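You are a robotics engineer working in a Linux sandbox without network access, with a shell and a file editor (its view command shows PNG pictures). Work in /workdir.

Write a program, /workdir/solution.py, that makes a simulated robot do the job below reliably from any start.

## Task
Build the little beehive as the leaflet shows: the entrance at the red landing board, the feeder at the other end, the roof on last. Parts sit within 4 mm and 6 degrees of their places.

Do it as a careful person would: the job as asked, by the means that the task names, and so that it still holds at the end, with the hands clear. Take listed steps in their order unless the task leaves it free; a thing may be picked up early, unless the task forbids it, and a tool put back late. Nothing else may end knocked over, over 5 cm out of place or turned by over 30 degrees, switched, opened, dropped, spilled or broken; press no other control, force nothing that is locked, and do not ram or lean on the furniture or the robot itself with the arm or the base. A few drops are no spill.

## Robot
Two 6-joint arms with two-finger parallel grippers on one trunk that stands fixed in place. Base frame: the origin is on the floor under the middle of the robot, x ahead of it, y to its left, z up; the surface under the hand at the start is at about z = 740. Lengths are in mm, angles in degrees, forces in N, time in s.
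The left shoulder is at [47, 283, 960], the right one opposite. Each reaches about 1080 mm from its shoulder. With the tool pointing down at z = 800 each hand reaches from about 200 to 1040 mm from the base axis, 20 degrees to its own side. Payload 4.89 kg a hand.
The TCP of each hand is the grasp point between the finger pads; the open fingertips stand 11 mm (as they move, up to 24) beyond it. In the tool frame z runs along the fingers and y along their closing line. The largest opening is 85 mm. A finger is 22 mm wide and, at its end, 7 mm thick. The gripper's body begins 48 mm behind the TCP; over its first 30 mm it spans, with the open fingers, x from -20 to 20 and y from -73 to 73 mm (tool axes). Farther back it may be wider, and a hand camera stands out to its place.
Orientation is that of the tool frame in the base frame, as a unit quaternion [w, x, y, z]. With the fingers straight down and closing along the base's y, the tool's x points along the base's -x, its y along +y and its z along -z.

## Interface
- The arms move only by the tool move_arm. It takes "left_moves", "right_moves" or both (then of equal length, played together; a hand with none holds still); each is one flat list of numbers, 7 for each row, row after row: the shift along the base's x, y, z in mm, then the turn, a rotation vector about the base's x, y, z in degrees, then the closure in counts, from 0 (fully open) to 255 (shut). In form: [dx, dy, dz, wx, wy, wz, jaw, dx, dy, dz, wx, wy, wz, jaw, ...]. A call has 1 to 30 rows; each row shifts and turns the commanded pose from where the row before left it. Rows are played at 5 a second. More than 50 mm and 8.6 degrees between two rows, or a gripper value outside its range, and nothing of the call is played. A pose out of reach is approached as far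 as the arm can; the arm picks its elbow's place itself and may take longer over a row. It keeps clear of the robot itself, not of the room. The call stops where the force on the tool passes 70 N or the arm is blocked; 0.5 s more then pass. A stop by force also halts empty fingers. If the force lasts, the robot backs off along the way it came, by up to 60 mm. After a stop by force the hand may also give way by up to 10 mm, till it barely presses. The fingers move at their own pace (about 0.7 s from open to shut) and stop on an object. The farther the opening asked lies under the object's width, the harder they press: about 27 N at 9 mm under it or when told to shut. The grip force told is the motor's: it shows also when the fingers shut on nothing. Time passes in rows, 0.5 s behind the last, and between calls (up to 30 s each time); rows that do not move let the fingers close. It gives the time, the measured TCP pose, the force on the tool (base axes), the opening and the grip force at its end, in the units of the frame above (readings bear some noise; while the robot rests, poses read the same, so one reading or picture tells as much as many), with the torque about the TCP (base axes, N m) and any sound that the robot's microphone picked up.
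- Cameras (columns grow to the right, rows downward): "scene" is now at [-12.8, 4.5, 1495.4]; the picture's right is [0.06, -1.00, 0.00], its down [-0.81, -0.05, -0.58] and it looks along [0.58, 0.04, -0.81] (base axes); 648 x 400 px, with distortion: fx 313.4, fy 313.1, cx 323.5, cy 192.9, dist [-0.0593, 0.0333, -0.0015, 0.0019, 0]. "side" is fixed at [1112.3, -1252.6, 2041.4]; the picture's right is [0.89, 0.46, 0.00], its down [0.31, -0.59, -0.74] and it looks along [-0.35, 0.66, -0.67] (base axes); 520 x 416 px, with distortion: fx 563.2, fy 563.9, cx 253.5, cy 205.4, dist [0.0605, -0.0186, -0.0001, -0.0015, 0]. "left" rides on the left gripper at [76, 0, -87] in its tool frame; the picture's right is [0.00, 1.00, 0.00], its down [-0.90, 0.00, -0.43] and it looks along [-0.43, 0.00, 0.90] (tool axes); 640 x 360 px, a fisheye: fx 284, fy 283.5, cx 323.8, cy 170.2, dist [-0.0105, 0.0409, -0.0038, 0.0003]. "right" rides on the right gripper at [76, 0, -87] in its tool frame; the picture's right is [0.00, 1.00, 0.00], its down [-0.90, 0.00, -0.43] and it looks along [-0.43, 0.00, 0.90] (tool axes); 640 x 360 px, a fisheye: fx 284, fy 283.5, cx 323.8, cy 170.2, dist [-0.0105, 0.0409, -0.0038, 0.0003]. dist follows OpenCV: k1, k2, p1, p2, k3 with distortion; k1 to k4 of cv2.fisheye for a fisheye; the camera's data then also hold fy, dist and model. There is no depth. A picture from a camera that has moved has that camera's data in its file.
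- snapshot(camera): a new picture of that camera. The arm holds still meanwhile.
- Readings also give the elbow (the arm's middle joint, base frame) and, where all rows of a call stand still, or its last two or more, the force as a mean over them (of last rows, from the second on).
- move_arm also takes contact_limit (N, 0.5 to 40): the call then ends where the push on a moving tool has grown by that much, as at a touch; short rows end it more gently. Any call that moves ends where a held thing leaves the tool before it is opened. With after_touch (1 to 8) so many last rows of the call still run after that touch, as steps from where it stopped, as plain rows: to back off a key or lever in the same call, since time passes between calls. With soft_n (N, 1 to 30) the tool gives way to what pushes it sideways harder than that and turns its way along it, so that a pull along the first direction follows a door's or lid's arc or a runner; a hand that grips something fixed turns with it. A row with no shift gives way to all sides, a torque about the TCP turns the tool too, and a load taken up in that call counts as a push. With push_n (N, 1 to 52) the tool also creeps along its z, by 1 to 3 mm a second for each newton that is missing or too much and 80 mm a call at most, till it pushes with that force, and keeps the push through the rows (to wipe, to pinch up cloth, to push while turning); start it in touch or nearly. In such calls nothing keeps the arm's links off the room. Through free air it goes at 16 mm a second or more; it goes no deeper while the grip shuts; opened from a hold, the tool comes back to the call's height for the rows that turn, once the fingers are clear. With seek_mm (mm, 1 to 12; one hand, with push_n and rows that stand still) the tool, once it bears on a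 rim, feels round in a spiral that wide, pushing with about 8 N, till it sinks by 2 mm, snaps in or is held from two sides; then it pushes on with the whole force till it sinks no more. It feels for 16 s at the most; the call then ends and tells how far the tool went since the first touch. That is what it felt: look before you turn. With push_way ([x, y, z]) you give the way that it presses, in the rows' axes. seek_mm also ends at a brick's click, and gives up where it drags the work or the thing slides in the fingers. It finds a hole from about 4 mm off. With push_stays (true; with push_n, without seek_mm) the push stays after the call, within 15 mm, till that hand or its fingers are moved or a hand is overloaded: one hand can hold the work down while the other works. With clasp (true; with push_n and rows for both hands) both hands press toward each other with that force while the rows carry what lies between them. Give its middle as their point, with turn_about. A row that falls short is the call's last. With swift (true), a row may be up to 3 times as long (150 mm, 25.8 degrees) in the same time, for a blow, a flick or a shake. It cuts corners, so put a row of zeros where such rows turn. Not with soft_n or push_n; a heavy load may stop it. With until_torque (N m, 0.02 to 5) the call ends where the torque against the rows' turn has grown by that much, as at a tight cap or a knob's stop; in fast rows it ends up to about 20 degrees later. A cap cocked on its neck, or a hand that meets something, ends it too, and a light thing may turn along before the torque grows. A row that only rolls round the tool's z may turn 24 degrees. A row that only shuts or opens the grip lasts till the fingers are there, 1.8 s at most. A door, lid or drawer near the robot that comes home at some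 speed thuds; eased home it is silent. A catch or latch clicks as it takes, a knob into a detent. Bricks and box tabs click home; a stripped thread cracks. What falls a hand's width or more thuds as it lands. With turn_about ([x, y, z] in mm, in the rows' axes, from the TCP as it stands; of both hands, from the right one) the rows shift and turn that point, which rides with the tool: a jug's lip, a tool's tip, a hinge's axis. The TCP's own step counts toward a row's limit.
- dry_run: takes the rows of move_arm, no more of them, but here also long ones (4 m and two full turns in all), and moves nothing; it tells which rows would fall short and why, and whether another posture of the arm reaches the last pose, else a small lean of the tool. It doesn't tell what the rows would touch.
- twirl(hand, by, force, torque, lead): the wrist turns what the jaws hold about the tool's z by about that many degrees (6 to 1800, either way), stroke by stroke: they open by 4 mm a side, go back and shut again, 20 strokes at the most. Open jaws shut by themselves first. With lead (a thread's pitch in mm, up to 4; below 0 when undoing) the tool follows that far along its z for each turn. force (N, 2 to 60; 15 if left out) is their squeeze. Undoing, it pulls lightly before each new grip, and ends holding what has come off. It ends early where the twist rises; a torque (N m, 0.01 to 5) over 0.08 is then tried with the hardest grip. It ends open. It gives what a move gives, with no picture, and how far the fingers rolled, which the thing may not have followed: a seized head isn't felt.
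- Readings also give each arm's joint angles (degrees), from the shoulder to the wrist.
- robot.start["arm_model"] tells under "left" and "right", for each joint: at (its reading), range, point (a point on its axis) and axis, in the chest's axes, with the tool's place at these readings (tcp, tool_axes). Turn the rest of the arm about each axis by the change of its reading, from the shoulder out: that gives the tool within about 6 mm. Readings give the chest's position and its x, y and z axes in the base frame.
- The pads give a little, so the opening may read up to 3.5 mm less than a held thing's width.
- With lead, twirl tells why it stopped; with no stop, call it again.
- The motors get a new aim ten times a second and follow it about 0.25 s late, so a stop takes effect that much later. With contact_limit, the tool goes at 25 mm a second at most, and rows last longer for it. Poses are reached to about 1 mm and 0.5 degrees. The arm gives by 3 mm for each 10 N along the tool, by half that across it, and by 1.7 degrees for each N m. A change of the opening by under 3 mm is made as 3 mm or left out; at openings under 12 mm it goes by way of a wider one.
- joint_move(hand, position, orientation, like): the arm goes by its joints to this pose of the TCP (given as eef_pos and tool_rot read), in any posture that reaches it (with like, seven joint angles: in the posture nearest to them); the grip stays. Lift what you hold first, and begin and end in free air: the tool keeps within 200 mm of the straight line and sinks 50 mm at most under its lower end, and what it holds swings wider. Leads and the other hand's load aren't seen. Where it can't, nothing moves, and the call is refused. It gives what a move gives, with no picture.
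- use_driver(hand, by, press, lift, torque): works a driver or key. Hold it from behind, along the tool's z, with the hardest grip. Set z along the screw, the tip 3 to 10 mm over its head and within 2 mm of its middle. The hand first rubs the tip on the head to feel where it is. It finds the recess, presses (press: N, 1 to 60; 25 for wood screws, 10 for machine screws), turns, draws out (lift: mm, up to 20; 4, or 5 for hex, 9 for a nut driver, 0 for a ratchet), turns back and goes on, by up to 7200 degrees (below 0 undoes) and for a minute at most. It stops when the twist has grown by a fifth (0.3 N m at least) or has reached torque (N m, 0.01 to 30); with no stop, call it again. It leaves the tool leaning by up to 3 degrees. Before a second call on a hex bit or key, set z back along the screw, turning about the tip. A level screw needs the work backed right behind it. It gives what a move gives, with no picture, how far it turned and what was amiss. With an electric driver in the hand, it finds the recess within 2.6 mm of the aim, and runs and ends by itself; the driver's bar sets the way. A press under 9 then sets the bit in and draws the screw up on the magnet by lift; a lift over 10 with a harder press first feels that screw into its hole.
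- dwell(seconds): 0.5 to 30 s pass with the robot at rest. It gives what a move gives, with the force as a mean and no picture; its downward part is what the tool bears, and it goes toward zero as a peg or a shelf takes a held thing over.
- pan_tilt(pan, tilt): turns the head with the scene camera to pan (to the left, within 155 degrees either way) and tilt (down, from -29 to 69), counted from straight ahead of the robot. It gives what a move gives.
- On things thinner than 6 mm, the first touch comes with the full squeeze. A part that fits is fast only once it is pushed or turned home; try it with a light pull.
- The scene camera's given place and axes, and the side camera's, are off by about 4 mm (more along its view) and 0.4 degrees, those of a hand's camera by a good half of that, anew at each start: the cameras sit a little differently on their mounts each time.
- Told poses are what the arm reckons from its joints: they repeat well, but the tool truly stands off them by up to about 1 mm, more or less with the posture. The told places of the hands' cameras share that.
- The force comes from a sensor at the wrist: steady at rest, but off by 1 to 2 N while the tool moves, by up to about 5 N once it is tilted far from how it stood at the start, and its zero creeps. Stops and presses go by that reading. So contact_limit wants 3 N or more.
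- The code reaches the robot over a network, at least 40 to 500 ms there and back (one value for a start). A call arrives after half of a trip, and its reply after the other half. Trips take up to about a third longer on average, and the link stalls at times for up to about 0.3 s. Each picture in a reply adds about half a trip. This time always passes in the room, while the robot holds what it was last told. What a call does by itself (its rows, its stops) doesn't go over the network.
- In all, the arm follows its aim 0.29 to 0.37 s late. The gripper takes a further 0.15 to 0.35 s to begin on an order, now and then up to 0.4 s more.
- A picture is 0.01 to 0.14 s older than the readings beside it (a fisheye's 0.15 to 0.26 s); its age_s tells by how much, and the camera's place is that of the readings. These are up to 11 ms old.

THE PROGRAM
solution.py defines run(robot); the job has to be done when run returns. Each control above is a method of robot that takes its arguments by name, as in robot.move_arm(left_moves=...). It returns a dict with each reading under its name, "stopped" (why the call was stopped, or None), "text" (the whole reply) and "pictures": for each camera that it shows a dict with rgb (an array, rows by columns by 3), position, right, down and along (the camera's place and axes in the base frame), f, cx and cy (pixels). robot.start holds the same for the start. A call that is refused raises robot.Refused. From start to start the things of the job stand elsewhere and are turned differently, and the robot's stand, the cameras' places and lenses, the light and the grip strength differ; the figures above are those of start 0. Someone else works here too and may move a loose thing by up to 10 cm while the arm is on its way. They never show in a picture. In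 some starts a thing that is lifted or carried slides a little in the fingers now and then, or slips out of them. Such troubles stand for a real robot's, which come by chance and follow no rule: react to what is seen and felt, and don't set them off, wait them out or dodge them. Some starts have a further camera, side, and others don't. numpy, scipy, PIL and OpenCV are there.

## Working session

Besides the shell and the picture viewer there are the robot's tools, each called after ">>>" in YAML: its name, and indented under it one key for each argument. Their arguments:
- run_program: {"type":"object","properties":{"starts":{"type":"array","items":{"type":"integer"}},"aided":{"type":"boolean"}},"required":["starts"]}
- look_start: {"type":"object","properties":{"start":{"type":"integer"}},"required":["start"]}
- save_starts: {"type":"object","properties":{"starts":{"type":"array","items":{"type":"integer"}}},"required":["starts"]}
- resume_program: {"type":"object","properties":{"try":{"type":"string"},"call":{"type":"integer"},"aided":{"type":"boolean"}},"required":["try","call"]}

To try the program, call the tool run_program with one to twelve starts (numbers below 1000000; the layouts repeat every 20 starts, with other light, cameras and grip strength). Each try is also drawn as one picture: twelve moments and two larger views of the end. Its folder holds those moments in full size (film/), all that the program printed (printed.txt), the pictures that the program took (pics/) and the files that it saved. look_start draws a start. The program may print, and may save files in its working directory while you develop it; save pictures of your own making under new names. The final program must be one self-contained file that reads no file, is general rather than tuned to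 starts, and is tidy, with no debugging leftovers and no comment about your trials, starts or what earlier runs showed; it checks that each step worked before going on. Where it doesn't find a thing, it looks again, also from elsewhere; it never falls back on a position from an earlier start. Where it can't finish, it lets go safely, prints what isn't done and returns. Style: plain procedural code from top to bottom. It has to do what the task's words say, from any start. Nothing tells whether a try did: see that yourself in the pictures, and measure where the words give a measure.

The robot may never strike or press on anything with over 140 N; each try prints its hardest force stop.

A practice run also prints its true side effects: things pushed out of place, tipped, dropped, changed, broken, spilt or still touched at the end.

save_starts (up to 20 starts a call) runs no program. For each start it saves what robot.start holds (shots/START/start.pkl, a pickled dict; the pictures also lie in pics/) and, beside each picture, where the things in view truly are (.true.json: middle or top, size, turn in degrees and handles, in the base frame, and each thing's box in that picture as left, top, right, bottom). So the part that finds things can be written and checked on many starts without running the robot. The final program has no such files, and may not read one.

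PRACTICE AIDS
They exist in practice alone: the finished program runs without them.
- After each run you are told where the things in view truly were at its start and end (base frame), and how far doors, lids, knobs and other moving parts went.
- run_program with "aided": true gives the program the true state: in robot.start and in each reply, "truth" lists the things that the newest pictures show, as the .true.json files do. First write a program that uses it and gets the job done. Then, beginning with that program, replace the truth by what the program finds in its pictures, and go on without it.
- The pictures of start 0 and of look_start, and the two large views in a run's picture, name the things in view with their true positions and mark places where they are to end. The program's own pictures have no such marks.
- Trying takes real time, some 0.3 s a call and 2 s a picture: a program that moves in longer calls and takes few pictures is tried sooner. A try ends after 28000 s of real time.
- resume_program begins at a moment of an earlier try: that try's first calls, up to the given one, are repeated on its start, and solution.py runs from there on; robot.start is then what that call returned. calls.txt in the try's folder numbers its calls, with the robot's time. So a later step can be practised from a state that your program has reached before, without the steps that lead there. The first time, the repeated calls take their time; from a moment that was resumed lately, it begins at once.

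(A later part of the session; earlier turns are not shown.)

```bash
cd /workdir; cat src/60_motion.py src/70_plan.py
```

```text
# ---------------------------------------------------------------- moving the arms

HANDS = ("left", "right")
DOWN = turn(y=180)  # fingers down, the camera toward the robot
WIDEST = 85.3
STATE = {}  # the robot, its last reading, the openings last asked for, the hive and the hand at work
THINGS = []  # all that is known to be on the bench or in a hand


def call(name, **arguments):
    """Uses a control of the robot. Gives the reason if it was stopped or refused."""
    try:
        STATE["reading"] = getattr(STATE["robot"], name)(**arguments)
    except STATE["robot"].Refused as refusal:
        return str(refusal) or "refused"
    return STATE["reading"]["stopped"]


def tool_pose(hand):
    w, x, y, z = STATE["reading"][hand + "_tool_rot"]
    pose = shift(*STATE["reading"][hand + "_eef_pos"])
    pose[:3, :3] = Rotation.from_quat([x, y, z, w]).as_matrix()
    return pose


def felt(hand):
    return vec(*STATE["reading"][hand + "_wrist_force"])


def grip_width(hand):
    return STATE["reading"][hand + "_grip_width"]


def arm_posture(hand, joints):
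    """The tool's pose, and the joints' points and axes, at these joint angles."""
    model, chest = STATE["robot"].start["arm_model"][hand], STATE["chest"]
    pose, points, axes = chest, [], []
    for angle, at, point, axis in zip(joints, model["at"], np.array(model["point"]), np.array(model["axis"])):
        points.append(apply(pose, point))
        axes.append(pose[:3, :3] @ axis)
        pose = pose @ shift(*point) @ turn(*(axis * (angle - at))) @ shift(*-point)
    tool = shift(*model["tcp"])
    tool[:3, :3] = Rotation.from_matrix(np.transpose(model["tool_axes"])).as_matrix()
    return pose @ tool, np.array(points), np.array(axes)


def joints_for(hand, goal):
    """The joint angles that give this tool pose in the arm's usual posture, or None."""
    model = STATE["robot"].start["arm_model"][hand]
    joints = vec(*model["at"])
    for _ in range(25):
        tool, points, axes = arm_posture(hand, joints)
        miss = np.r_[goal[:3, 3] - tool[:3, 3], 300 * (goal[:3, 2] - tool[:3, 2])]
        if np.linalg.norm(miss) < 0.3:
            about = axes[-1] @ np.cross(tool[:3, 0], goal[:3, 0])
            joints[-1] = wrap(joints[-1] + np.degrees(np.arctan2(about, tool[:3, 0] @ goal[:3, 0])))
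            return joints
        slopes = np.c_[np.cross(axes, tool[:3, 3] - points), 300 * np.cross(axes, tool[:3, 2])][:-1]
        step = np.degrees(np.linalg.solve(slopes @ slopes.T + 25 * np.eye(len(slopes)), slopes @ miss))
        joints[:-1] += step / max(1, np.abs(step).max() / 20)
    return None


def can_reach(hand, goal):
    joints = joints_for(hand, goal)
    if joints is None:
        return False
    low, high = np.transpose(STATE["robot"].start["arm_model"][hand]["range"])
    return bool((((joints > low + 1.5) & (joints < high - 1.5)) | (low == high)).all())


def route(hand, start, goal, step=40.0):
    """Poses along a straight line, eased at both ends. Large turns go the way that the wrist's range allows."""
    way, spin = goal[:3, 3] - start[:3, 3], step_of(goal @ inv(start))[3:]
    parts = np.linspace(0, 1, 41)
    turns = [turn(*(spin * part)) @ start for part in parts]
    first, last = (joints_for(hand, pose) if np.linalg.norm(spin) > 10 else None for pose in (start, goal))
    if first is not None and last is not None:
        turns = [arm_posture(hand, first + (last - first) * part)[0] for part in parts]
    turns = Rotation.from_matrix([pose[:3, :3] for pose in [start] + turns[1:-1] + [goal]])
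    angle = np.degrees((turns[1:] * turns[:-1].inv()).magnitude()).max() * (len(parts) - 1)
    count = int(np.ceil(max(np.linalg.norm(way) / step, angle / 7.5, 1e-6)))
    pace = np.r_[0.5, np.ones(count), 0.4] if count > 1 else np.ones(1)
    along = np.minimum(np.cumsum(pace) / pace.sum(), 1)
    poses = [shift(*(start[:3, 3] + way * part)) for part in along]
    for pose, axes in zip(poses, Slerp(parts, turns)(along).as_matrix()):
        pose[:3, :3] = axes
    return poses


def rows_through(hand, poses):
    """The argument of move_arm or dry_run that takes the tool from where it is through these poses."""
    jaw = np.clip(round(255 * (1 - STATE["opening"][hand] / WIDEST)), 0, 255)
    rows = [np.r_[after[:3, 3] - before[:3, 3], step_of(after @ inv(before))[3:], jaw]
            for before, after in zip([tool_pose(hand)] + poses, poses)]
    return {hand + "_moves": np.ravel(rows).tolist()}


def play(hand, poses, opening=None, **options):
    """Moves the tool through these poses, one for each row. Gives the reason if it didn't get there."""
    if opening is not None:
        STATE["opening"][hand] = opening
    for first in range(0, len(poses), 30):
        stretch = poses[first:first + 30]
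        stopped = call("move_arm", **rows_through(hand, stretch), **options)
        if stopped or distance(tool_pose(hand), stretch[-1]) > 4:
            return stopped or "fell short"
    return None


def move(hand, goals, step=40.0, rest=0, opening=None, **options):
    """Moves straight from goal to goal, then rests for so many rows."""
    poses = [tool_pose(hand)]
    for goal in goals:
        if np.abs(step_of(inv(poses[-1]) @ goal)).max() > 0.01:
            poses += route(hand, poses[-1], goal, step)
    return play(hand, poses[1:] + poses[-1:] * rest, opening, **options)


def set_jaws(hand, opening):
    move(hand, [], rest=4, opening=opening)


def held_by(hand):
    return next((thing for thing in THINGS if thing["hand"] == hand), None)


def clearance(pose, boxes, things, sweep=(0, 0, 0), enough=30.0):
    """The least gap between boxes at a pose, moving by the sweep, and the things that stand on the bench."""
    sweep, least = vec(*sweep), enough
    radius = np.linalg.norm(np.abs(boxes).max((0, 2))) + np.linalg.norm(sweep) / 2
    for thing in things:
        others = thing["model"]["boxes"]
        if not thing["hand"] and depth_outside(others, apply(inv(thing["pose"]), [pose[:3, 3] + sweep / 2]))[0] < radius + least:
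            least = min(least, separation(pose, boxes, thing["pose"], others, sweep))
    return least


def room_around(hand, pose, sweep=(0, 0, 0)):
    """The least gap between the bench's things and the hand with its load."""
    gap, load = clearance(pose, hand_boxes(grip_width(hand)), THINGS, sweep), held_by(hand)
    return min(gap, clearance(pose @ load["pose"], load["model"]["boxes"], THINGS, sweep)) if load else gap


def at_height(pose, z):
    return shift(z=z - pose[2, 3]) @ pose


def cruising_height(hand, start, goal):
    """The height at which the hand and its load clear all that is known between these poses."""
    across = route(hand, start, goal, 25)
    for height in max(start[2, 3], goal[2, 3]) + np.arange(0, 300, 20):
        if all(room_around(hand, at_height(pose, height)) > 20 for pose in across):
            break
    return height


def shoulder_at(hand, pose):
    """The housing of the arm's shoulder with the tool at this pose, as a list of one or none."""
    joints = joints_for(hand, pose)
    if joints is None:
        return []
    inner, outer = arm_posture(hand, joints)[1][:2]
    return [make_thing("shoulder", shift(*outer) @ turn(z=np.degrees(np.arctan2(*(outer - inner)[1::-1]))))]


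def way_out(hand, pose):
    """The stops from this pose to one from which the hand's load can rise past the arm's own shoulder."""
    load, outer = held_by(hand), pose
    while load and clearance(outer @ load["pose"], load["model"]["boxes"], shoulder_at(hand, outer), (0, 0, 250)) < 30:
        outer = shift(20) @ outer
    if outer is pose:
        return [pose]
    height = cruising_height(hand, pose, outer)
    return [pose, at_height(pose, height), at_height(outer, height)]


def within_reach(hand, pose):
    """The pose, drawn toward the shoulder if the arm doesn't reach that far."""
    shoulder = apply(STATE["chest"], STATE["robot"].start["arm_model"][hand]["point"][0])
    inward = unit((shoulder - pose[:3, 3]) * vec(1, 1, 0))
    drawn = [shift(*(inward * way)) @ pose for way in range(0, 200, 20)]
    return next((nearer for nearer in drawn if can_reach(hand, nearer)), pose)


def travel(hand, goal, opening=None, rest=3):
    """Goes up, across and down to the goal, clear of all that is known."""
    first, last = way_out(hand, tool_pose(hand)), way_out(hand, goal)[::-1]
    height = cruising_height(hand, first[-1], last[0])
    across = [within_reach(hand, at_height(pose, height)) for pose in (first[-1], last[0])]
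    return move(hand, first + across + last, 45, rest, opening)


def with_room(pose, boxes):
    """The pose, raised as far as these boxes on it need to have room."""
    for up in range(0, 300, 15):
        if clearance(shift(z=up) @ pose, boxes, THINGS, (0, 0, 200)) > 4:
            break
    return shift(z=up) @ pose


def way_is_clear(hand, start, end):
    """Asks the robot whether the hand gets to the start and on to the end without meeting a limit or the robot itself."""
    poses, height = [tool_pose(hand)], max(start[2, 3], end[2, 3]) + 150
    for goal in (at_height(poses[0], height), at_height(start, height), start,
                 at_height(start, height), at_height(end, height), end):
        poses += route(hand, poses[-1], goal)[::-8][::-1]
    return "fall short" not in STATE["robot"].dry_run(**rows_through(hand, poses[1:]))["text"]


def look(hand):
    """A view from the camera of a hand at rest."""
    picture = STATE["robot"].snapshot(camera=hand)["pictures"][hand]
    return make_view(hand, picture, STATE["reading"][hand + "_eef_pos"], grip_width(hand))


def begin(robot):
    start = robot.start
    chest = shift(*start["chest position"]) if "chest position" in start else shift(z=960)
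    STATE.update(robot=robot, reading=start, chest=chest, working=None, opening={hand: WIDEST for hand in HANDS})
    THINGS.clear()
    for camera in MOUNT:
        MOUNT[camera], GAINS[camera] = np.eye(4), np.ones(3)


# ---------------------------------------------------------------- choosing the hand, the part and the grip

LUG_SEAT = WALL_HEIGHT - NOTCH_DEPTH
STEPS = ([("post", shift(i * HALF_LENGTH, j * HALF_WIDTH) @ turn(z=90 * k)) for k, (i, j) in enumerate(CORNERS)]
         + [("side wall", shift(y=s * HALF_WIDTH)) for s in (-1, 1)]
         + [("plain wall", shift(-HALF_LENGTH) @ turn(z=90)), ("entrance wall", shift(HALF_LENGTH) @ turn(z=90)),
            ("slide", shift(HALF_LENGTH + 7.5) @ turn(z=90)), ("feeder", shift(NOTCHES[0], 0, LUG_SEAT - 85) @ turn(z=90))]
         + [("frame", shift(NOTCHES[k], 0, LUG_SEAT - 83) @ turn(z=90)) for k in (5, 1, 2, 3, 4)]
         + [("crown board", shift(z=WALL_HEIGHT)), ("cork", shift(z=WALL_HEIGHT - 0.5)), ("roof", shift(z=WALL_HEIGHT - 6.5))])

# For each kind: the height over its seat at which it begins to engage, and the turns that leave it the same.
FITS = {"post": (16, (0,)), "side wall": (110, (0, 180)), "plain wall": (110, (0, 180)), "entrance wall": (110, (0,)),
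        "slide": (32, (0,)), "feeder": (NOTCH_DEPTH, (0, 180)), "frame": (NOTCH_DEPTH, (0, 180)),
        "crown board": (9, (0, 180)), "cork": (12.5, (0, 90, 180, 270)), "roof": (30, (0, 180))}
RELEASE = 4.5  # how much wider than a part the fingers open to let it go


def make_grip(point, depth, width, play, yaw, tilt=0.0, drop=0.0, cost=0.0, slack=np.inf):
    """A hold on a part: the pads meet it over this depth round the point, and come in with play on each side of its
    width. With drop, the part is let go that far over its seat, because the fingers have no room lower down. A part
    that slides in the fingers by more than the slack is taken anew. The hand comes from so far back."""
    pads = shift(*point) @ turn(z=yaw) @ turn(y=tilt) @ DOWN
    return {"pads": pads, "pose": pads @ shift(z=depth / 2 - tip_reach(width)), "depth": depth, "width": width,
            "opening": width + 2 * play, "drop": drop, "cost": cost, "slack": slack, "back": max(45, depth + 17)}


def grips_of(kind):
    if kind == "post":
        return ([make_grip((0, 0, WALL_HEIGHT - depth / 2), depth, 28, 7, yaw, cost=cost)
                 for depth, cost in ((40, 0), (28, 2)) for yaw in (0, 90, 180, 270)]
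                + [make_grip((0, 0, 92), 10, 28, 5, yaw, side * tilt, cost=8 + tilt / 30)
                   for yaw in (0, 90, 180, 270) for tilt in (30, 45, 60) for side in (-1, 1)])
    if kind == "slide":
        return [make_grip((0, -16.5, 38.5), 15, 14, 3.5, 90, -tilt, cost=tilt / 20) for tilt in (11, 14, 17, 20)]
    if kind == "feeder":
        return [make_grip((0, s * 10.5, 94 - depth / 2), depth, 3, 2.8, yaw, cost=cost)
                for depth, cost in ((32, 0), (24, 2)) for s in (-1, 1) for yaw in (0, 180)]
    if kind == "frame":
        return [make_grip((0, 0, 92 - depth / 2), depth, 16, 3, yaw, drop=drop, cost=drop)
                for depth, drop in ((18, 0), (10.5, 5.5)) for yaw in (0, 180)]
    if kind == "crown board":
        return [make_grip((s * 52, 0, 17), 14 - abs(tilt) / 3, 14, 7, yaw, tilt, cost=abs(tilt) / 5)
                for s in (-1, 1) for yaw in (90, 270) for tilt in (0, -15, 15)]
    if kind == "cork":
        return [make_grip((0, 0, 17), 11, 38, 6, yaw, tilt, cost=abs(tilt) / 10)
                for yaw in range(0, 360, 30) for tilt in (0, 20)]
    if kind == "roof":
        return [make_grip((0, 0, 49), 19 - abs(tilt) / 3, 20, 7, yaw, tilt, cost=abs(tilt) / 5)
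                for yaw in (0, 180) for tilt in (0, -15, 15)]
    by_faces = [make_grip((0, 0, WALL_HEIGHT - depth / 2), depth, 10, 6, yaw, cost=cost, slack=depth - 14)
                for depth, cost in ((42, 0), (32, 2), (24, 4)) for yaw in (0, 180)]
    by_tooth = [make_grip((0, 0, WALL_HEIGHT + 7), 22, 18.3, 1.7, yaw, side * tilt, cost=20 + tilt / 30)
                for yaw in (90, 270) for tilt in (30, 45, 60, 70) for side in (-1, 1)]
    return by_faces + by_tooth if kind == "side wall" else by_faces


def edge_grips():
    """Holds on the slide's side edges, from behind: for a slide that lies where its tab can't be gripped."""
    return [make_grip((0, 0, height), 13, 50, 3.5, yaw, side * lean, drop, cost=lean / 30 + drop / 10)
            for height, drop in ((33, 3), (24, 9)) for yaw, side in ((90, 1), (270, -1))
            for lean in (0, 15, 30, 45, 57, 70)]


def loose_parts(kind):
    return [thing for thing in THINGS if thing["kind"] == kind and not thing["hand"]]


def all_but(part):
    return [thing for thing in THINGS if thing is not part]


def side_of(hand):
    return 1 if hand == "left" else -1


def free_hands():
    return [hand for hand in HANDS if not held_by(hand)]


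def awkwardness(pose, opening, back, obstacles):
    """The cost of bringing the hand to this pose: infinite without room, else growing with narrowness and wrist turn."""
    boxes, up = hand_boxes(opening), (0, 0, 200)
    gap = min(clearance(start, boxes, obstacles, sweep)
              for start, sweep in ((pose, -back * pose[:3, 2]), (pose, up), (pose @ shift(z=-back), up)))
    return 12 / (gap + 1) + np.linalg.norm(step_of(pose @ inv(DOWN))[3:]) / 180 if gap > 0.3 else np.inf


def crossing(hand, pose):
    """The cost of having the hand's wrist on the other arm's side."""
    return max(0, -side_of(hand) * apply(pose, (0, 0, -250))[1] / 150) ** 2


def choose(parts, grips, base, seats, obstacles, burden=None):
    """The easiest way to bring one of the parts to one of the seats on the base: hand, part, grip and seat, or None.
    That hand becomes the working one. The burden is a further cost for each hand."""
    options = []
    for grip in grips:
        ends = [base["pose"] @ seat @ shift(z=grip["drop"]) @ grip["pose"] for seat in seats]
        end_costs = [awkwardness(end, grip["width"] + RELEASE, grip["back"], obstacles) for end in ends]
        for part in parts:
            start = part["pose"] @ grip["pose"]
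            cost = grip["cost"] + awkwardness(start, grip["opening"], grip["back"], all_but(part))
            cost -= 30 * part.get("strayed", 0)
            for hand in free_hands():
                bother = (burden[hand] if burden else hand != STATE["working"]) + 10 * part.get("missed by", []).count(hand)
                options += [(cost + end_cost + bother + crossing(hand, start) + crossing(hand, end),
                             (hand, part, grip, seat), (start, end)) for seat, end, end_cost in zip(seats, ends, end_costs)]
    for cost, option, poses in sorted(options, key=lambda entry: entry[0]):
        hand = option[0]
        if cost < np.inf and all(can_reach(hand, shift(z=up) @ pose) for pose in poses for up in (0, 150)):
            if take_over(hand) and way_is_clear(hand, *poses):
                return option
    return None
```

```bash
cd /workdir; cat src/75_survey.py src/80_job.py
```

```text
# ---------------------------------------------------------------- surveying the bench

def table_height():
    return STATE["hive"]["pose"][2, 3] - FLOOR_HEIGHT


def over_hive(x, y, z):
    return shift(*(STATE["hive"]["pose"][:3, 3] + vec(x, y, z)))


def park(hand):
    """Moves the hand aside, by its joints if the straight way fails. True if it got there."""
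    goal = shift(430, side_of(hand) * 600, table_height() + 340) @ DOWN
    if travel(hand, goal, rest=0):
        call("joint_move", hand=hand, position=goal[:3, 3].tolist(), orientation=[0, 0, 1, 0],
             like=list(STATE["robot"].start["arm_model"][hand]["at"]))
    return distance(tool_pose(hand), goal) < 50


def take_over(hand):
    """Makes this hand the working one. False if the other can't move aside."""
    if STATE["working"] in (hand, None) or park(STATE["working"]):
        STATE["working"] = hand
    return STATE["working"] == hand


def looks_from(hand, poses):
    views = []
    for pose in poses if take_over(hand) else []:
        while room_around(hand, pose) < 15:
            pose = shift(z=20) @ pose
        if can_reach(hand, pose) and not travel(hand, pose, None if held_by(hand) else WIDEST):
            views.append(look(hand))
    return views


def find_floor(views, area, model):
    """The floor board, with what stands on it, found by its red landing board."""
    found = []
    for _, pose in proposals(views, MODELS["landing board"], "red", shift(z=FLOOR_HEIGHT), area, 2):
        for yaw in (0, 180):
            hive = dict(make_thing("floor", pose @ turn(z=yaw) @ shift(-153.1)), model=model)
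            found.append((fit(hive, views, (6, 6, 0.1, 0.01, 0.01, 3)).mean(), hive))
    support, hive = max(found, key=lambda entry: entry[0], default=(0, None))
    return hive if support > 0.2 else None


def first_sight():
    """Finds the floor board with the head's camera, turning the head if need be."""
    picture = STATE["robot"].start["pictures"]["scene"]
    for pan, tilt in ((0, 55), (25, 50), (-25, 50), (0, 40), (0, 68)):
        hive = find_floor([make_view("scene", picture)], ((150, 1000), (-600, 600), 740), MODELS["floor"])
        if hive:
            return hive
        call("pan_tilt", pan=pan, tilt=tilt)
        picture = STATE["robot"].snapshot(camera="scene")["pictures"]["scene"]
    return None


def bench_poses(hand, turned=0):
    places = ((-110, 340), (70, 340), (70, 100), (-110, 100))
    return [over_hive(x, side_of(hand) * y, 310) @ turn(z=turned * side_of(hand)) @ DOWN for x, y in places]


def bench_area():
    x, y = STATE["hive"]["pose"][:2, 3]
    return (x - 260, x + 330), (y - 580, y + 580), table_height()


def survey_with(hand):
    """Views of the hand's half of the bench. Its camera is calibrated on the floor board."""
    hive, side = STATE["hive"], side_of(hand)
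    for _ in range(3):
        views = looks_from(hand, bench_poses(hand))
        close = looks_from(hand, [over_hive(0, 0, 170) @ turn(z=side * yaw) @ turn(y=tilt) @ DOWN
                                  for yaw, tilt in ((90, 0), (90, 25), (0, 20), (-90, 25), (-90, 0))])
        MOUNT[hand] = np.eye(4)
        fit(hive, views + close, (8, 8, 3, 0.01, 0.01, 1.5))
        calibrate(views + close, [hive])
        hive.update({"pose": upright(hive["pose"]), "measured by": hand})
        if all(fit(dict(hive), [view], (0.5, 0.5, 0.5, 0, 0, 0.2)).mean() > 0.3 for view in close):
            break
        hive.update(find_floor(close[-2:], bench_area(), hive["model"]) or {})
    balance_colours(views + close, hive)
    return views + close[1::2]


def survey():
    """Finds the leaflet, the parts and their racks."""
    for hand in HANDS:
        move(hand, [at_height(tool_pose(hand), max(tool_pose(hand)[2, 3], STATE["hive"]["pose"][2, 3] + 310))])
        park(hand)
    views = survey_with("right") + survey_with("left")
    THINGS.append(make_thing("table", shift(z=table_height())))
    THINGS.extend(find_leaflet(views, bench_area(), THINGS))
    for kind, (count, *_) in KINDS.items():
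        parts = find(kind, views, bench_area(), THINGS, count)
        THINGS.extend(parts + racks_of(parts, table_height()))
    THINGS.extend(find_post_rack(loose_parts("post"), views, THINGS))


def looks_around(hand, part):
    """Close views of a part from four sides."""
    middle = shift(*middle_of(part))
    return looks_from(hand, [middle @ turn(z=yaw) @ turn(y=-20) @ DOWN @ shift(z=-140) for yaw in (135, 45, -45, -135)])


def confirmed(part, views):
    """Looks closely at a part. True, and the part is known from then on, if it is what it seemed to be."""
    middle, kind = middle_of(part), part["kind"]
    hand = max(free_hands(), key=lambda hand: side_of(hand) * middle[1] + 100 * (hand == STATE["working"]))
    THINGS.append(part)
    close = looks_around(hand, part)
    THINGS.pop()
    part = identify(kind, part["pose"], close + nearest_views(views, middle, 1), THINGS, fallen=True)
    if part["kind"] != kind or part["match"] < (0.38 if KINDS[kind][1] == "wood" else 0.25):
        return False
    THINGS.append(dict(part, strayed=True))
    return True


def search_for(kind, last_seen=None):
    """Looks for one more part of a kind, first near where it was last seen, then all over the bench."""
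    def found_in(area):
        return any(confirmed(part, views) for part in find(kind, views, area, THINGS, 4, fallen=True))

    hands, views = sorted(free_hands(), key=lambda hand: hand != STATE["working"]), []
    if last_seen is not None:
        x, y = last_seen[:2, 3]
        above = at_height(shift(max(x, STATE["hive"]["pose"][0, 3] - 110), y), table_height() + 320)
        views += looks_from(hands[0], [above @ turn(z=yaw) @ DOWN for yaw in (70, 0, -70)])
        if found_in(((x - 200, x + 200), (y - 200, y + 200), table_height())):
            return True
    for turned in (0, 60):
        for hand in hands:
            views += looks_from(hand, bench_poses(hand, turned))
        if found_in(bench_area()):
            return True
    return False


def best_fit(thing, poses, views, spread, pivot=np.eye(4)):
    """The support and the pose of the best among the fits that begin at these poses."""
    trials = [dict(thing, pose=pose) for pose in poses]
    supports = [fit(trial, views, spread, all_but(thing), pivot).mean() for trial in trials]
    return max(supports), trials[np.argmax(supports)]["pose"]


def adjust(base, views):
    """Corrects the pose of the hive or of a rack. False if the views show that it isn't about there."""
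    support, pose = best_fit(base, [base["pose"]], views, (1.2, 1.2, 0.1, 0.01, 0.01, 0.3))
    far_support, far_pose = best_fit(base, [base["pose"]], views, (6, 6, 0.1, 0.01, 0.01, 2))
    if far_support > support + 0.08:
        support, pose = far_support, far_pose
    if support > 0.28:
        base["pose"] = pose
    return support > 0.28 or support == 0


def measure_hive(hand):
    """Each arm reckons its poses a little differently, so the hand measures the hive for itself."""
    hive = STATE["hive"]
    for height in max(hive["model"]["boxes"][:, 2].max() + 90, 170), 320, 320:
        views = looks_from(hand, [over_hive(0, 0, height) @ turn(z=yaw) @ DOWN for yaw in (90, -90)])
        if adjust(hive, views):
            fit(hive, views, (0.5, 0.5, 0.7, 0.01, 0.01, 0.2), THINGS, search=False)
            break
        hive.update(find_floor(views, bench_area(), hive["model"]) or {})
    hive["measured by"] = hand


# ---------------------------------------------------------------- taking and fitting a part

TRIALS = ((0, 0), (0, 0), (1.5, 0), (-1.5, 0), (0, 1.5), (0, -1.5))  # offsets of the tries at a seat, across and along it


def is_holding(hand, grip):
    return max(grip["width"] - 4.5, 0.5) < grip_width(hand) < grip["width"] + 3


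def is_firm(part):
    grip = part["grip"]
    return is_holding(part["hand"], grip) and distance(part["pose"], inv(grip["pose"])) < grip["slack"]


def lose(part):
    """Forgets a part that is no longer where it was, and looks for it again."""
    last_seen = tool_pose(part["hand"]) @ part["pose"] if part["hand"] else part["pose"]
    THINGS[:] = all_but(part)
    search_for(part["kind"], last_seen)


def standoff(pose, grip):
    """Where the open hand stands to look at what it grips at this pose."""
    return with_room(pose @ shift(z=-grip["back"]), hand_boxes(WIDEST))


def take(hand, part, grip):
    """Looks at the part from close by, grips it and lifts it. True if it is held."""
    if travel(hand, standoff(part["pose"] @ grip["pose"], grip), WIDEST):
        part.setdefault("missed by", []).append(hand)
        return False
    lean = 1.5 if lean_of(part["pose"]) > 1.5 or part["kind"] == "slide" else 0.1
    measure(part, [look(hand)], level_spread(part["kind"], 1.5, 0.3, lean, 1), THINGS)
    if part["match"] > 0.25:
        goal = part["pose"] @ grip["pose"]
        set_jaws(hand, grip["opening"])
        near = [goal @ shift(z=-grip["back"]), goal @ shift(z=-grip["depth"] - 4)]
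        if not (move(hand, near, 25, 2) or move(hand, [goal], 4, 2, contact_limit=6)):
            x, _, z = (inv(tool_pose(hand)) @ goal)[:3, 3]
            set_jaws(hand, 0)
            if is_holding(hand, grip):
                part.update(hand=hand, grip=grip, pose=shift(x, 0, z) @ inv(grip["pose"]))
                part["home"] = tool_pose(hand) @ part["pose"]
                move(hand, [shift(z=25) @ tool_pose(hand)], 10, 1)
                return True
            set_jaws(hand, grip["opening"])
        move(hand, near[:1], 15)
    lose(part)
    return False


def measure_held(part, view):
    """Measures the part in the fingers. It lies as before, unless the view clearly shows that it has slid down or
    aside, or swung about the pads. The slide shows too few edges to tell more than the first."""
    def better(best, start, moves, spread, margin):
        support, pose = best_fit(part, [pads @ move @ inv(pads) @ start for move in moves], [view], spread, inv(start) @ pads)
        return (support, pose) if support > best[0] + margin else best

    gripped, depth = inv(part["grip"]["pose"]), part["grip"]["depth"]
    pads = view["tool"] @ gripped @ part["grip"]["pads"]
    pads = inv(view["tool"]) @ shift(*pads[:3, 3]) @ turn(z=yaw_of(pads @ turn(z=90)) - 90)
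    best = better((0, part["pose"]), part["pose"], [shift()], (0.3, 0.3, 0.4, 0.15, 0.3, 0.2), 0)
    best = better(best, gripped, [shift(z=-way) for way in np.arange(0, depth - 1, 4)], (0.3, 0.3, 1.2, 0.15, 0.4, 0.2), 0.07)
    if part["kind"] != "slide":
        best = better(best, best[1], [shift(way) for way in (-9, -4, 4, 9)], (1.5, 0.3, 1.5, 0.15, 0.6, 0.2), 0.13)
        if best[0] < 0.3:
            best = better(best, best[1], [turn(y=angle) for angle in range(-36, 37, 4)], (1.5, 0.4, 3, 0.4, 1.5, 0.4), 0.15)
    part["pose"] = best[1]
    return best[0]


def sight(part, base):
    """Measures the part in the fingers and the base below it. False if the base isn't there."""
    view = look(part["hand"])
    if is_holding(part["hand"], part["grip"]):
        measure_held(part, view)
    return adjust(base, [view])


def off_seat(part, base, seat):
    """How high the held part stands over its seat, and how far it leans."""
    pose = inv(base["pose"] @ seat) @ tool_pose(part["hand"]) @ part["pose"]
    return pose[2, 3], lean_of(pose)


def lower(part, base, seat, entry):
    """Brings the held part over its seat and lowers it there by feel. True once it is in."""
    def tool_at(height, across=0.0, along=0.0):
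        return base["pose"] @ seat @ shift(along, across, height) @ inv(part["pose"])

    hand, drop = part["hand"], part["grip"]["drop"]
    off_wall = -12 if part["kind"] == "slide" and base is STATE["hive"] else 0
    top = base["model"]["boxes"][:, 2].max() - seat[2, 3] - part["model"]["boxes"][:, 2].min()
    travel(hand, tool_at(max(top, entry) + 30, off_wall))
    if not sight(part, base):
        return False
    for offset in TRIALS:
        if is_firm(part):
            move(hand, [tool_at(entry + 12, off_wall / 2)], 10, 3, contact_limit=8)
            sight(part, base)
        if not is_firm(part):
            break
        move(hand, [tool_at(entry + 4, *offset)], 4, 2, contact_limit=8)
        move(hand, [tool_at(max(entry - 10, drop), *offset)], 1.5, 2, contact_limit=8)
        sight(part, base)
        height, lean = off_seat(part, base, seat)
        if is_holding(hand, part["grip"]) and height < max(entry - 5, drop + 2) and lean < 3:
            for force in (10, 18, 28):
                if height > drop + 8:
                    move(hand, [tool_at(drop + 4, *offset)], 5, contact_limit=force)
                move(hand, [tool_at(drop or -3, *offset)], 1.5, contact_limit=force)
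                height, lean = off_seat(part, base, seat)
                if height < drop + 2:
                    break
            if height < drop + 10:
                return True
        move(hand, [shift(z=max(entry + 18 - height, 3)) @ tool_pose(hand)], 10)
    return False


def let_go(part):
    hand, grip, gripping = part["hand"], part["grip"], tool_pose(part["hand"])
    part.update(hand=None, pose=gripping @ part["pose"])
    set_jaws(hand, grip["width"] + RELEASE)
    move(hand, [gripping @ shift(z=-grip["back"]), standoff(gripping, grip)], 10)
    set_jaws(hand, WIDEST)


def put_back(part):
    """Sets a part that doesn't go in down where it was taken from."""
    hand, home = part["hand"], part["home"] @ inv(part["pose"])
    travel(hand, shift(z=100) @ home)
    move(hand, [shift(z=-2) @ home], 3, contact_limit=6)
    let_go(part)


def sits(part, base, seat, entry, views):
    """Checks in the views that the part is in its place: no higher or leaning pose may suit it clearly better."""
    part["pose"] = base["pose"] @ seat
    adjust(base, views)
    home, middle = base["pose"] @ seat, shift(*centre_of(part["model"]))
    support, part["pose"] = best_fit(part, [home], views, (0.8, 0.5, 0.7, 0.1, 0.2, 0.3), middle)
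    amiss = [home @ shift(z=up) @ turn(y=tilt) for up in np.arange(6, min(entry, 30) + 4, 5) for tilt in (-4, 0, 4)]
    amiss_support, amiss_pose = best_fit(part, amiss, views, (0.8, 0.5, 1.5, 0.1, 1.2, 0.3), middle)
    if amiss_support > support + 0.1:
        support, part["pose"] = amiss_support, amiss_pose
    part["match"] = support * min(1.0, colour_share(part, KINDS[part["kind"]][1], views, THINGS) / 0.4)
    return part["match"] > 0.2 and distance(part["pose"], home) < 3.5


def deliver(part, base, seat, entry):
    """Fits the held part into its seat, lets go and checks it. True if it sits there."""
    hand = part["hand"]
    if not take_over(hand):
        return False
    for _ in range(2):
        if lower(part, base, seat, entry):
            let_go(part)
            view = look(hand)
            if sits(part, base, seat, entry, [view]) or sits(part, base, seat, entry, [view] + looks_around(hand, part)):
                return True
            if part["match"] <= 0.2:
                lose(part)
            return False
        if not is_holding(hand, part["grip"]):
            lose(part)
            return False
        if not is_firm(part):
            break
        measure_hive(hand)
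    put_back(part)
    return False


def join_hive(part, seat):
    """Makes the seated part a piece of the hive's model."""
    hive, model = STATE["hive"], part["model"]
    ends = np.stack([apply(seat, model["boxes"][:, :, i]) for i in (0, 1)], 2)
    edges = np.c_[apply(seat, model["edges"][:, :3]), model["edges"][:, 3:] @ seat[:3, :3].T]
    hive["model"] = {"boxes": np.vstack([hive["model"]["boxes"], np.sort(ends, 2)]),
                     "edges": np.vstack([hive["model"]["edges"], edges])}
    THINGS[:] = all_but(part)


# ---------------------------------------------------------------- the job

def lying_slides():
    return [slide for slide in loose_parts("slide") if lean_of(slide["pose"]) > 10]


def pick_up_slide():
    """A lying slide can only be taken by its edges. Takes it so, on its way to the holder where it will stand."""
    for rack in loose_parts("post rack"):
        for _ in range(3):
            obstacles = [thing for thing in THINGS if thing["kind"] not in ("post", "slide")]
            burden = {hand: sum(crossing(other, post["pose"]) for post in loose_parts("post"))
                      for hand, other in (HANDS, HANDS[::-1])}
            option = choose(lying_slides(), edge_grips(), rack, [turn(z=90), turn(z=-90)], obstacles, burden)
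            if option:
                hand, slide, grip, slide["seat"] = option
                take(hand, slide, grip)


def stand_slide():
    """Stands a slide that is held by its edges in its holder."""
    for slide in [thing for thing in THINGS if thing["hand"]]:
        if deliver(slide, loose_parts("post rack")[0], slide["seat"], 20):
            slide["pose"] = slide["pose"] @ turn(x=3.5)  # it leans toward its tab


def fit_part(kind, seat):
    """Fits a part of this kind into its seat in the hive, trying anew after each mishap. True if it sits there."""
    hive, (entry, turns) = STATE["hive"], FITS[kind]
    for _ in range(6):
        if kind == "slide":
            pick_up_slide()
        if kind != "post":
            stand_slide()
        if not loose_parts(kind) and not search_for(kind):
            return False
        parts = loose_parts(kind)
        parts = [part for part in parts if distance(part["pose"], hive["pose"] @ seat) < 60] or parts
        obstacles = [thing for thing in THINGS if thing["kind"] != kind]
        option = choose(parts, grips_of(kind), hive, [seat @ turn(z=yaw) for yaw in turns], obstacles)
        if not option:
            lose(parts[0])
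            continue
        hand, part, grip, turned_seat = option
        if hive["measured by"] != hand:
            measure_hive(hand)
        if take(hand, part, grip) and deliver(part, hive, turned_seat, entry):
            join_hive(part, turned_seat)
            return True
        hive["measured by"] = None
    return False


def build_hive():
    """Works through the leaflet's steps. Gives those that are left undone."""
    STATE["hive"] = first_sight()
    if not STATE["hive"]:
        return STEPS
    THINGS.append(STATE["hive"])
    survey()
    pick_up_slide()
    done = 0
    while done < len(STEPS) and fit_part(*STEPS[done]):
        done += 1
    for part in [thing for thing in THINGS if thing["hand"]]:
        if take_over(part["hand"]):
            put_back(part)
    park(STATE["working"])
    return STEPS[done:]


def run(robot):
    begin(robot)
    left = build_hive()
    print("Not fitted: " + ", ".join(kind for kind, _ in left) if left else "The hive is built.")
```

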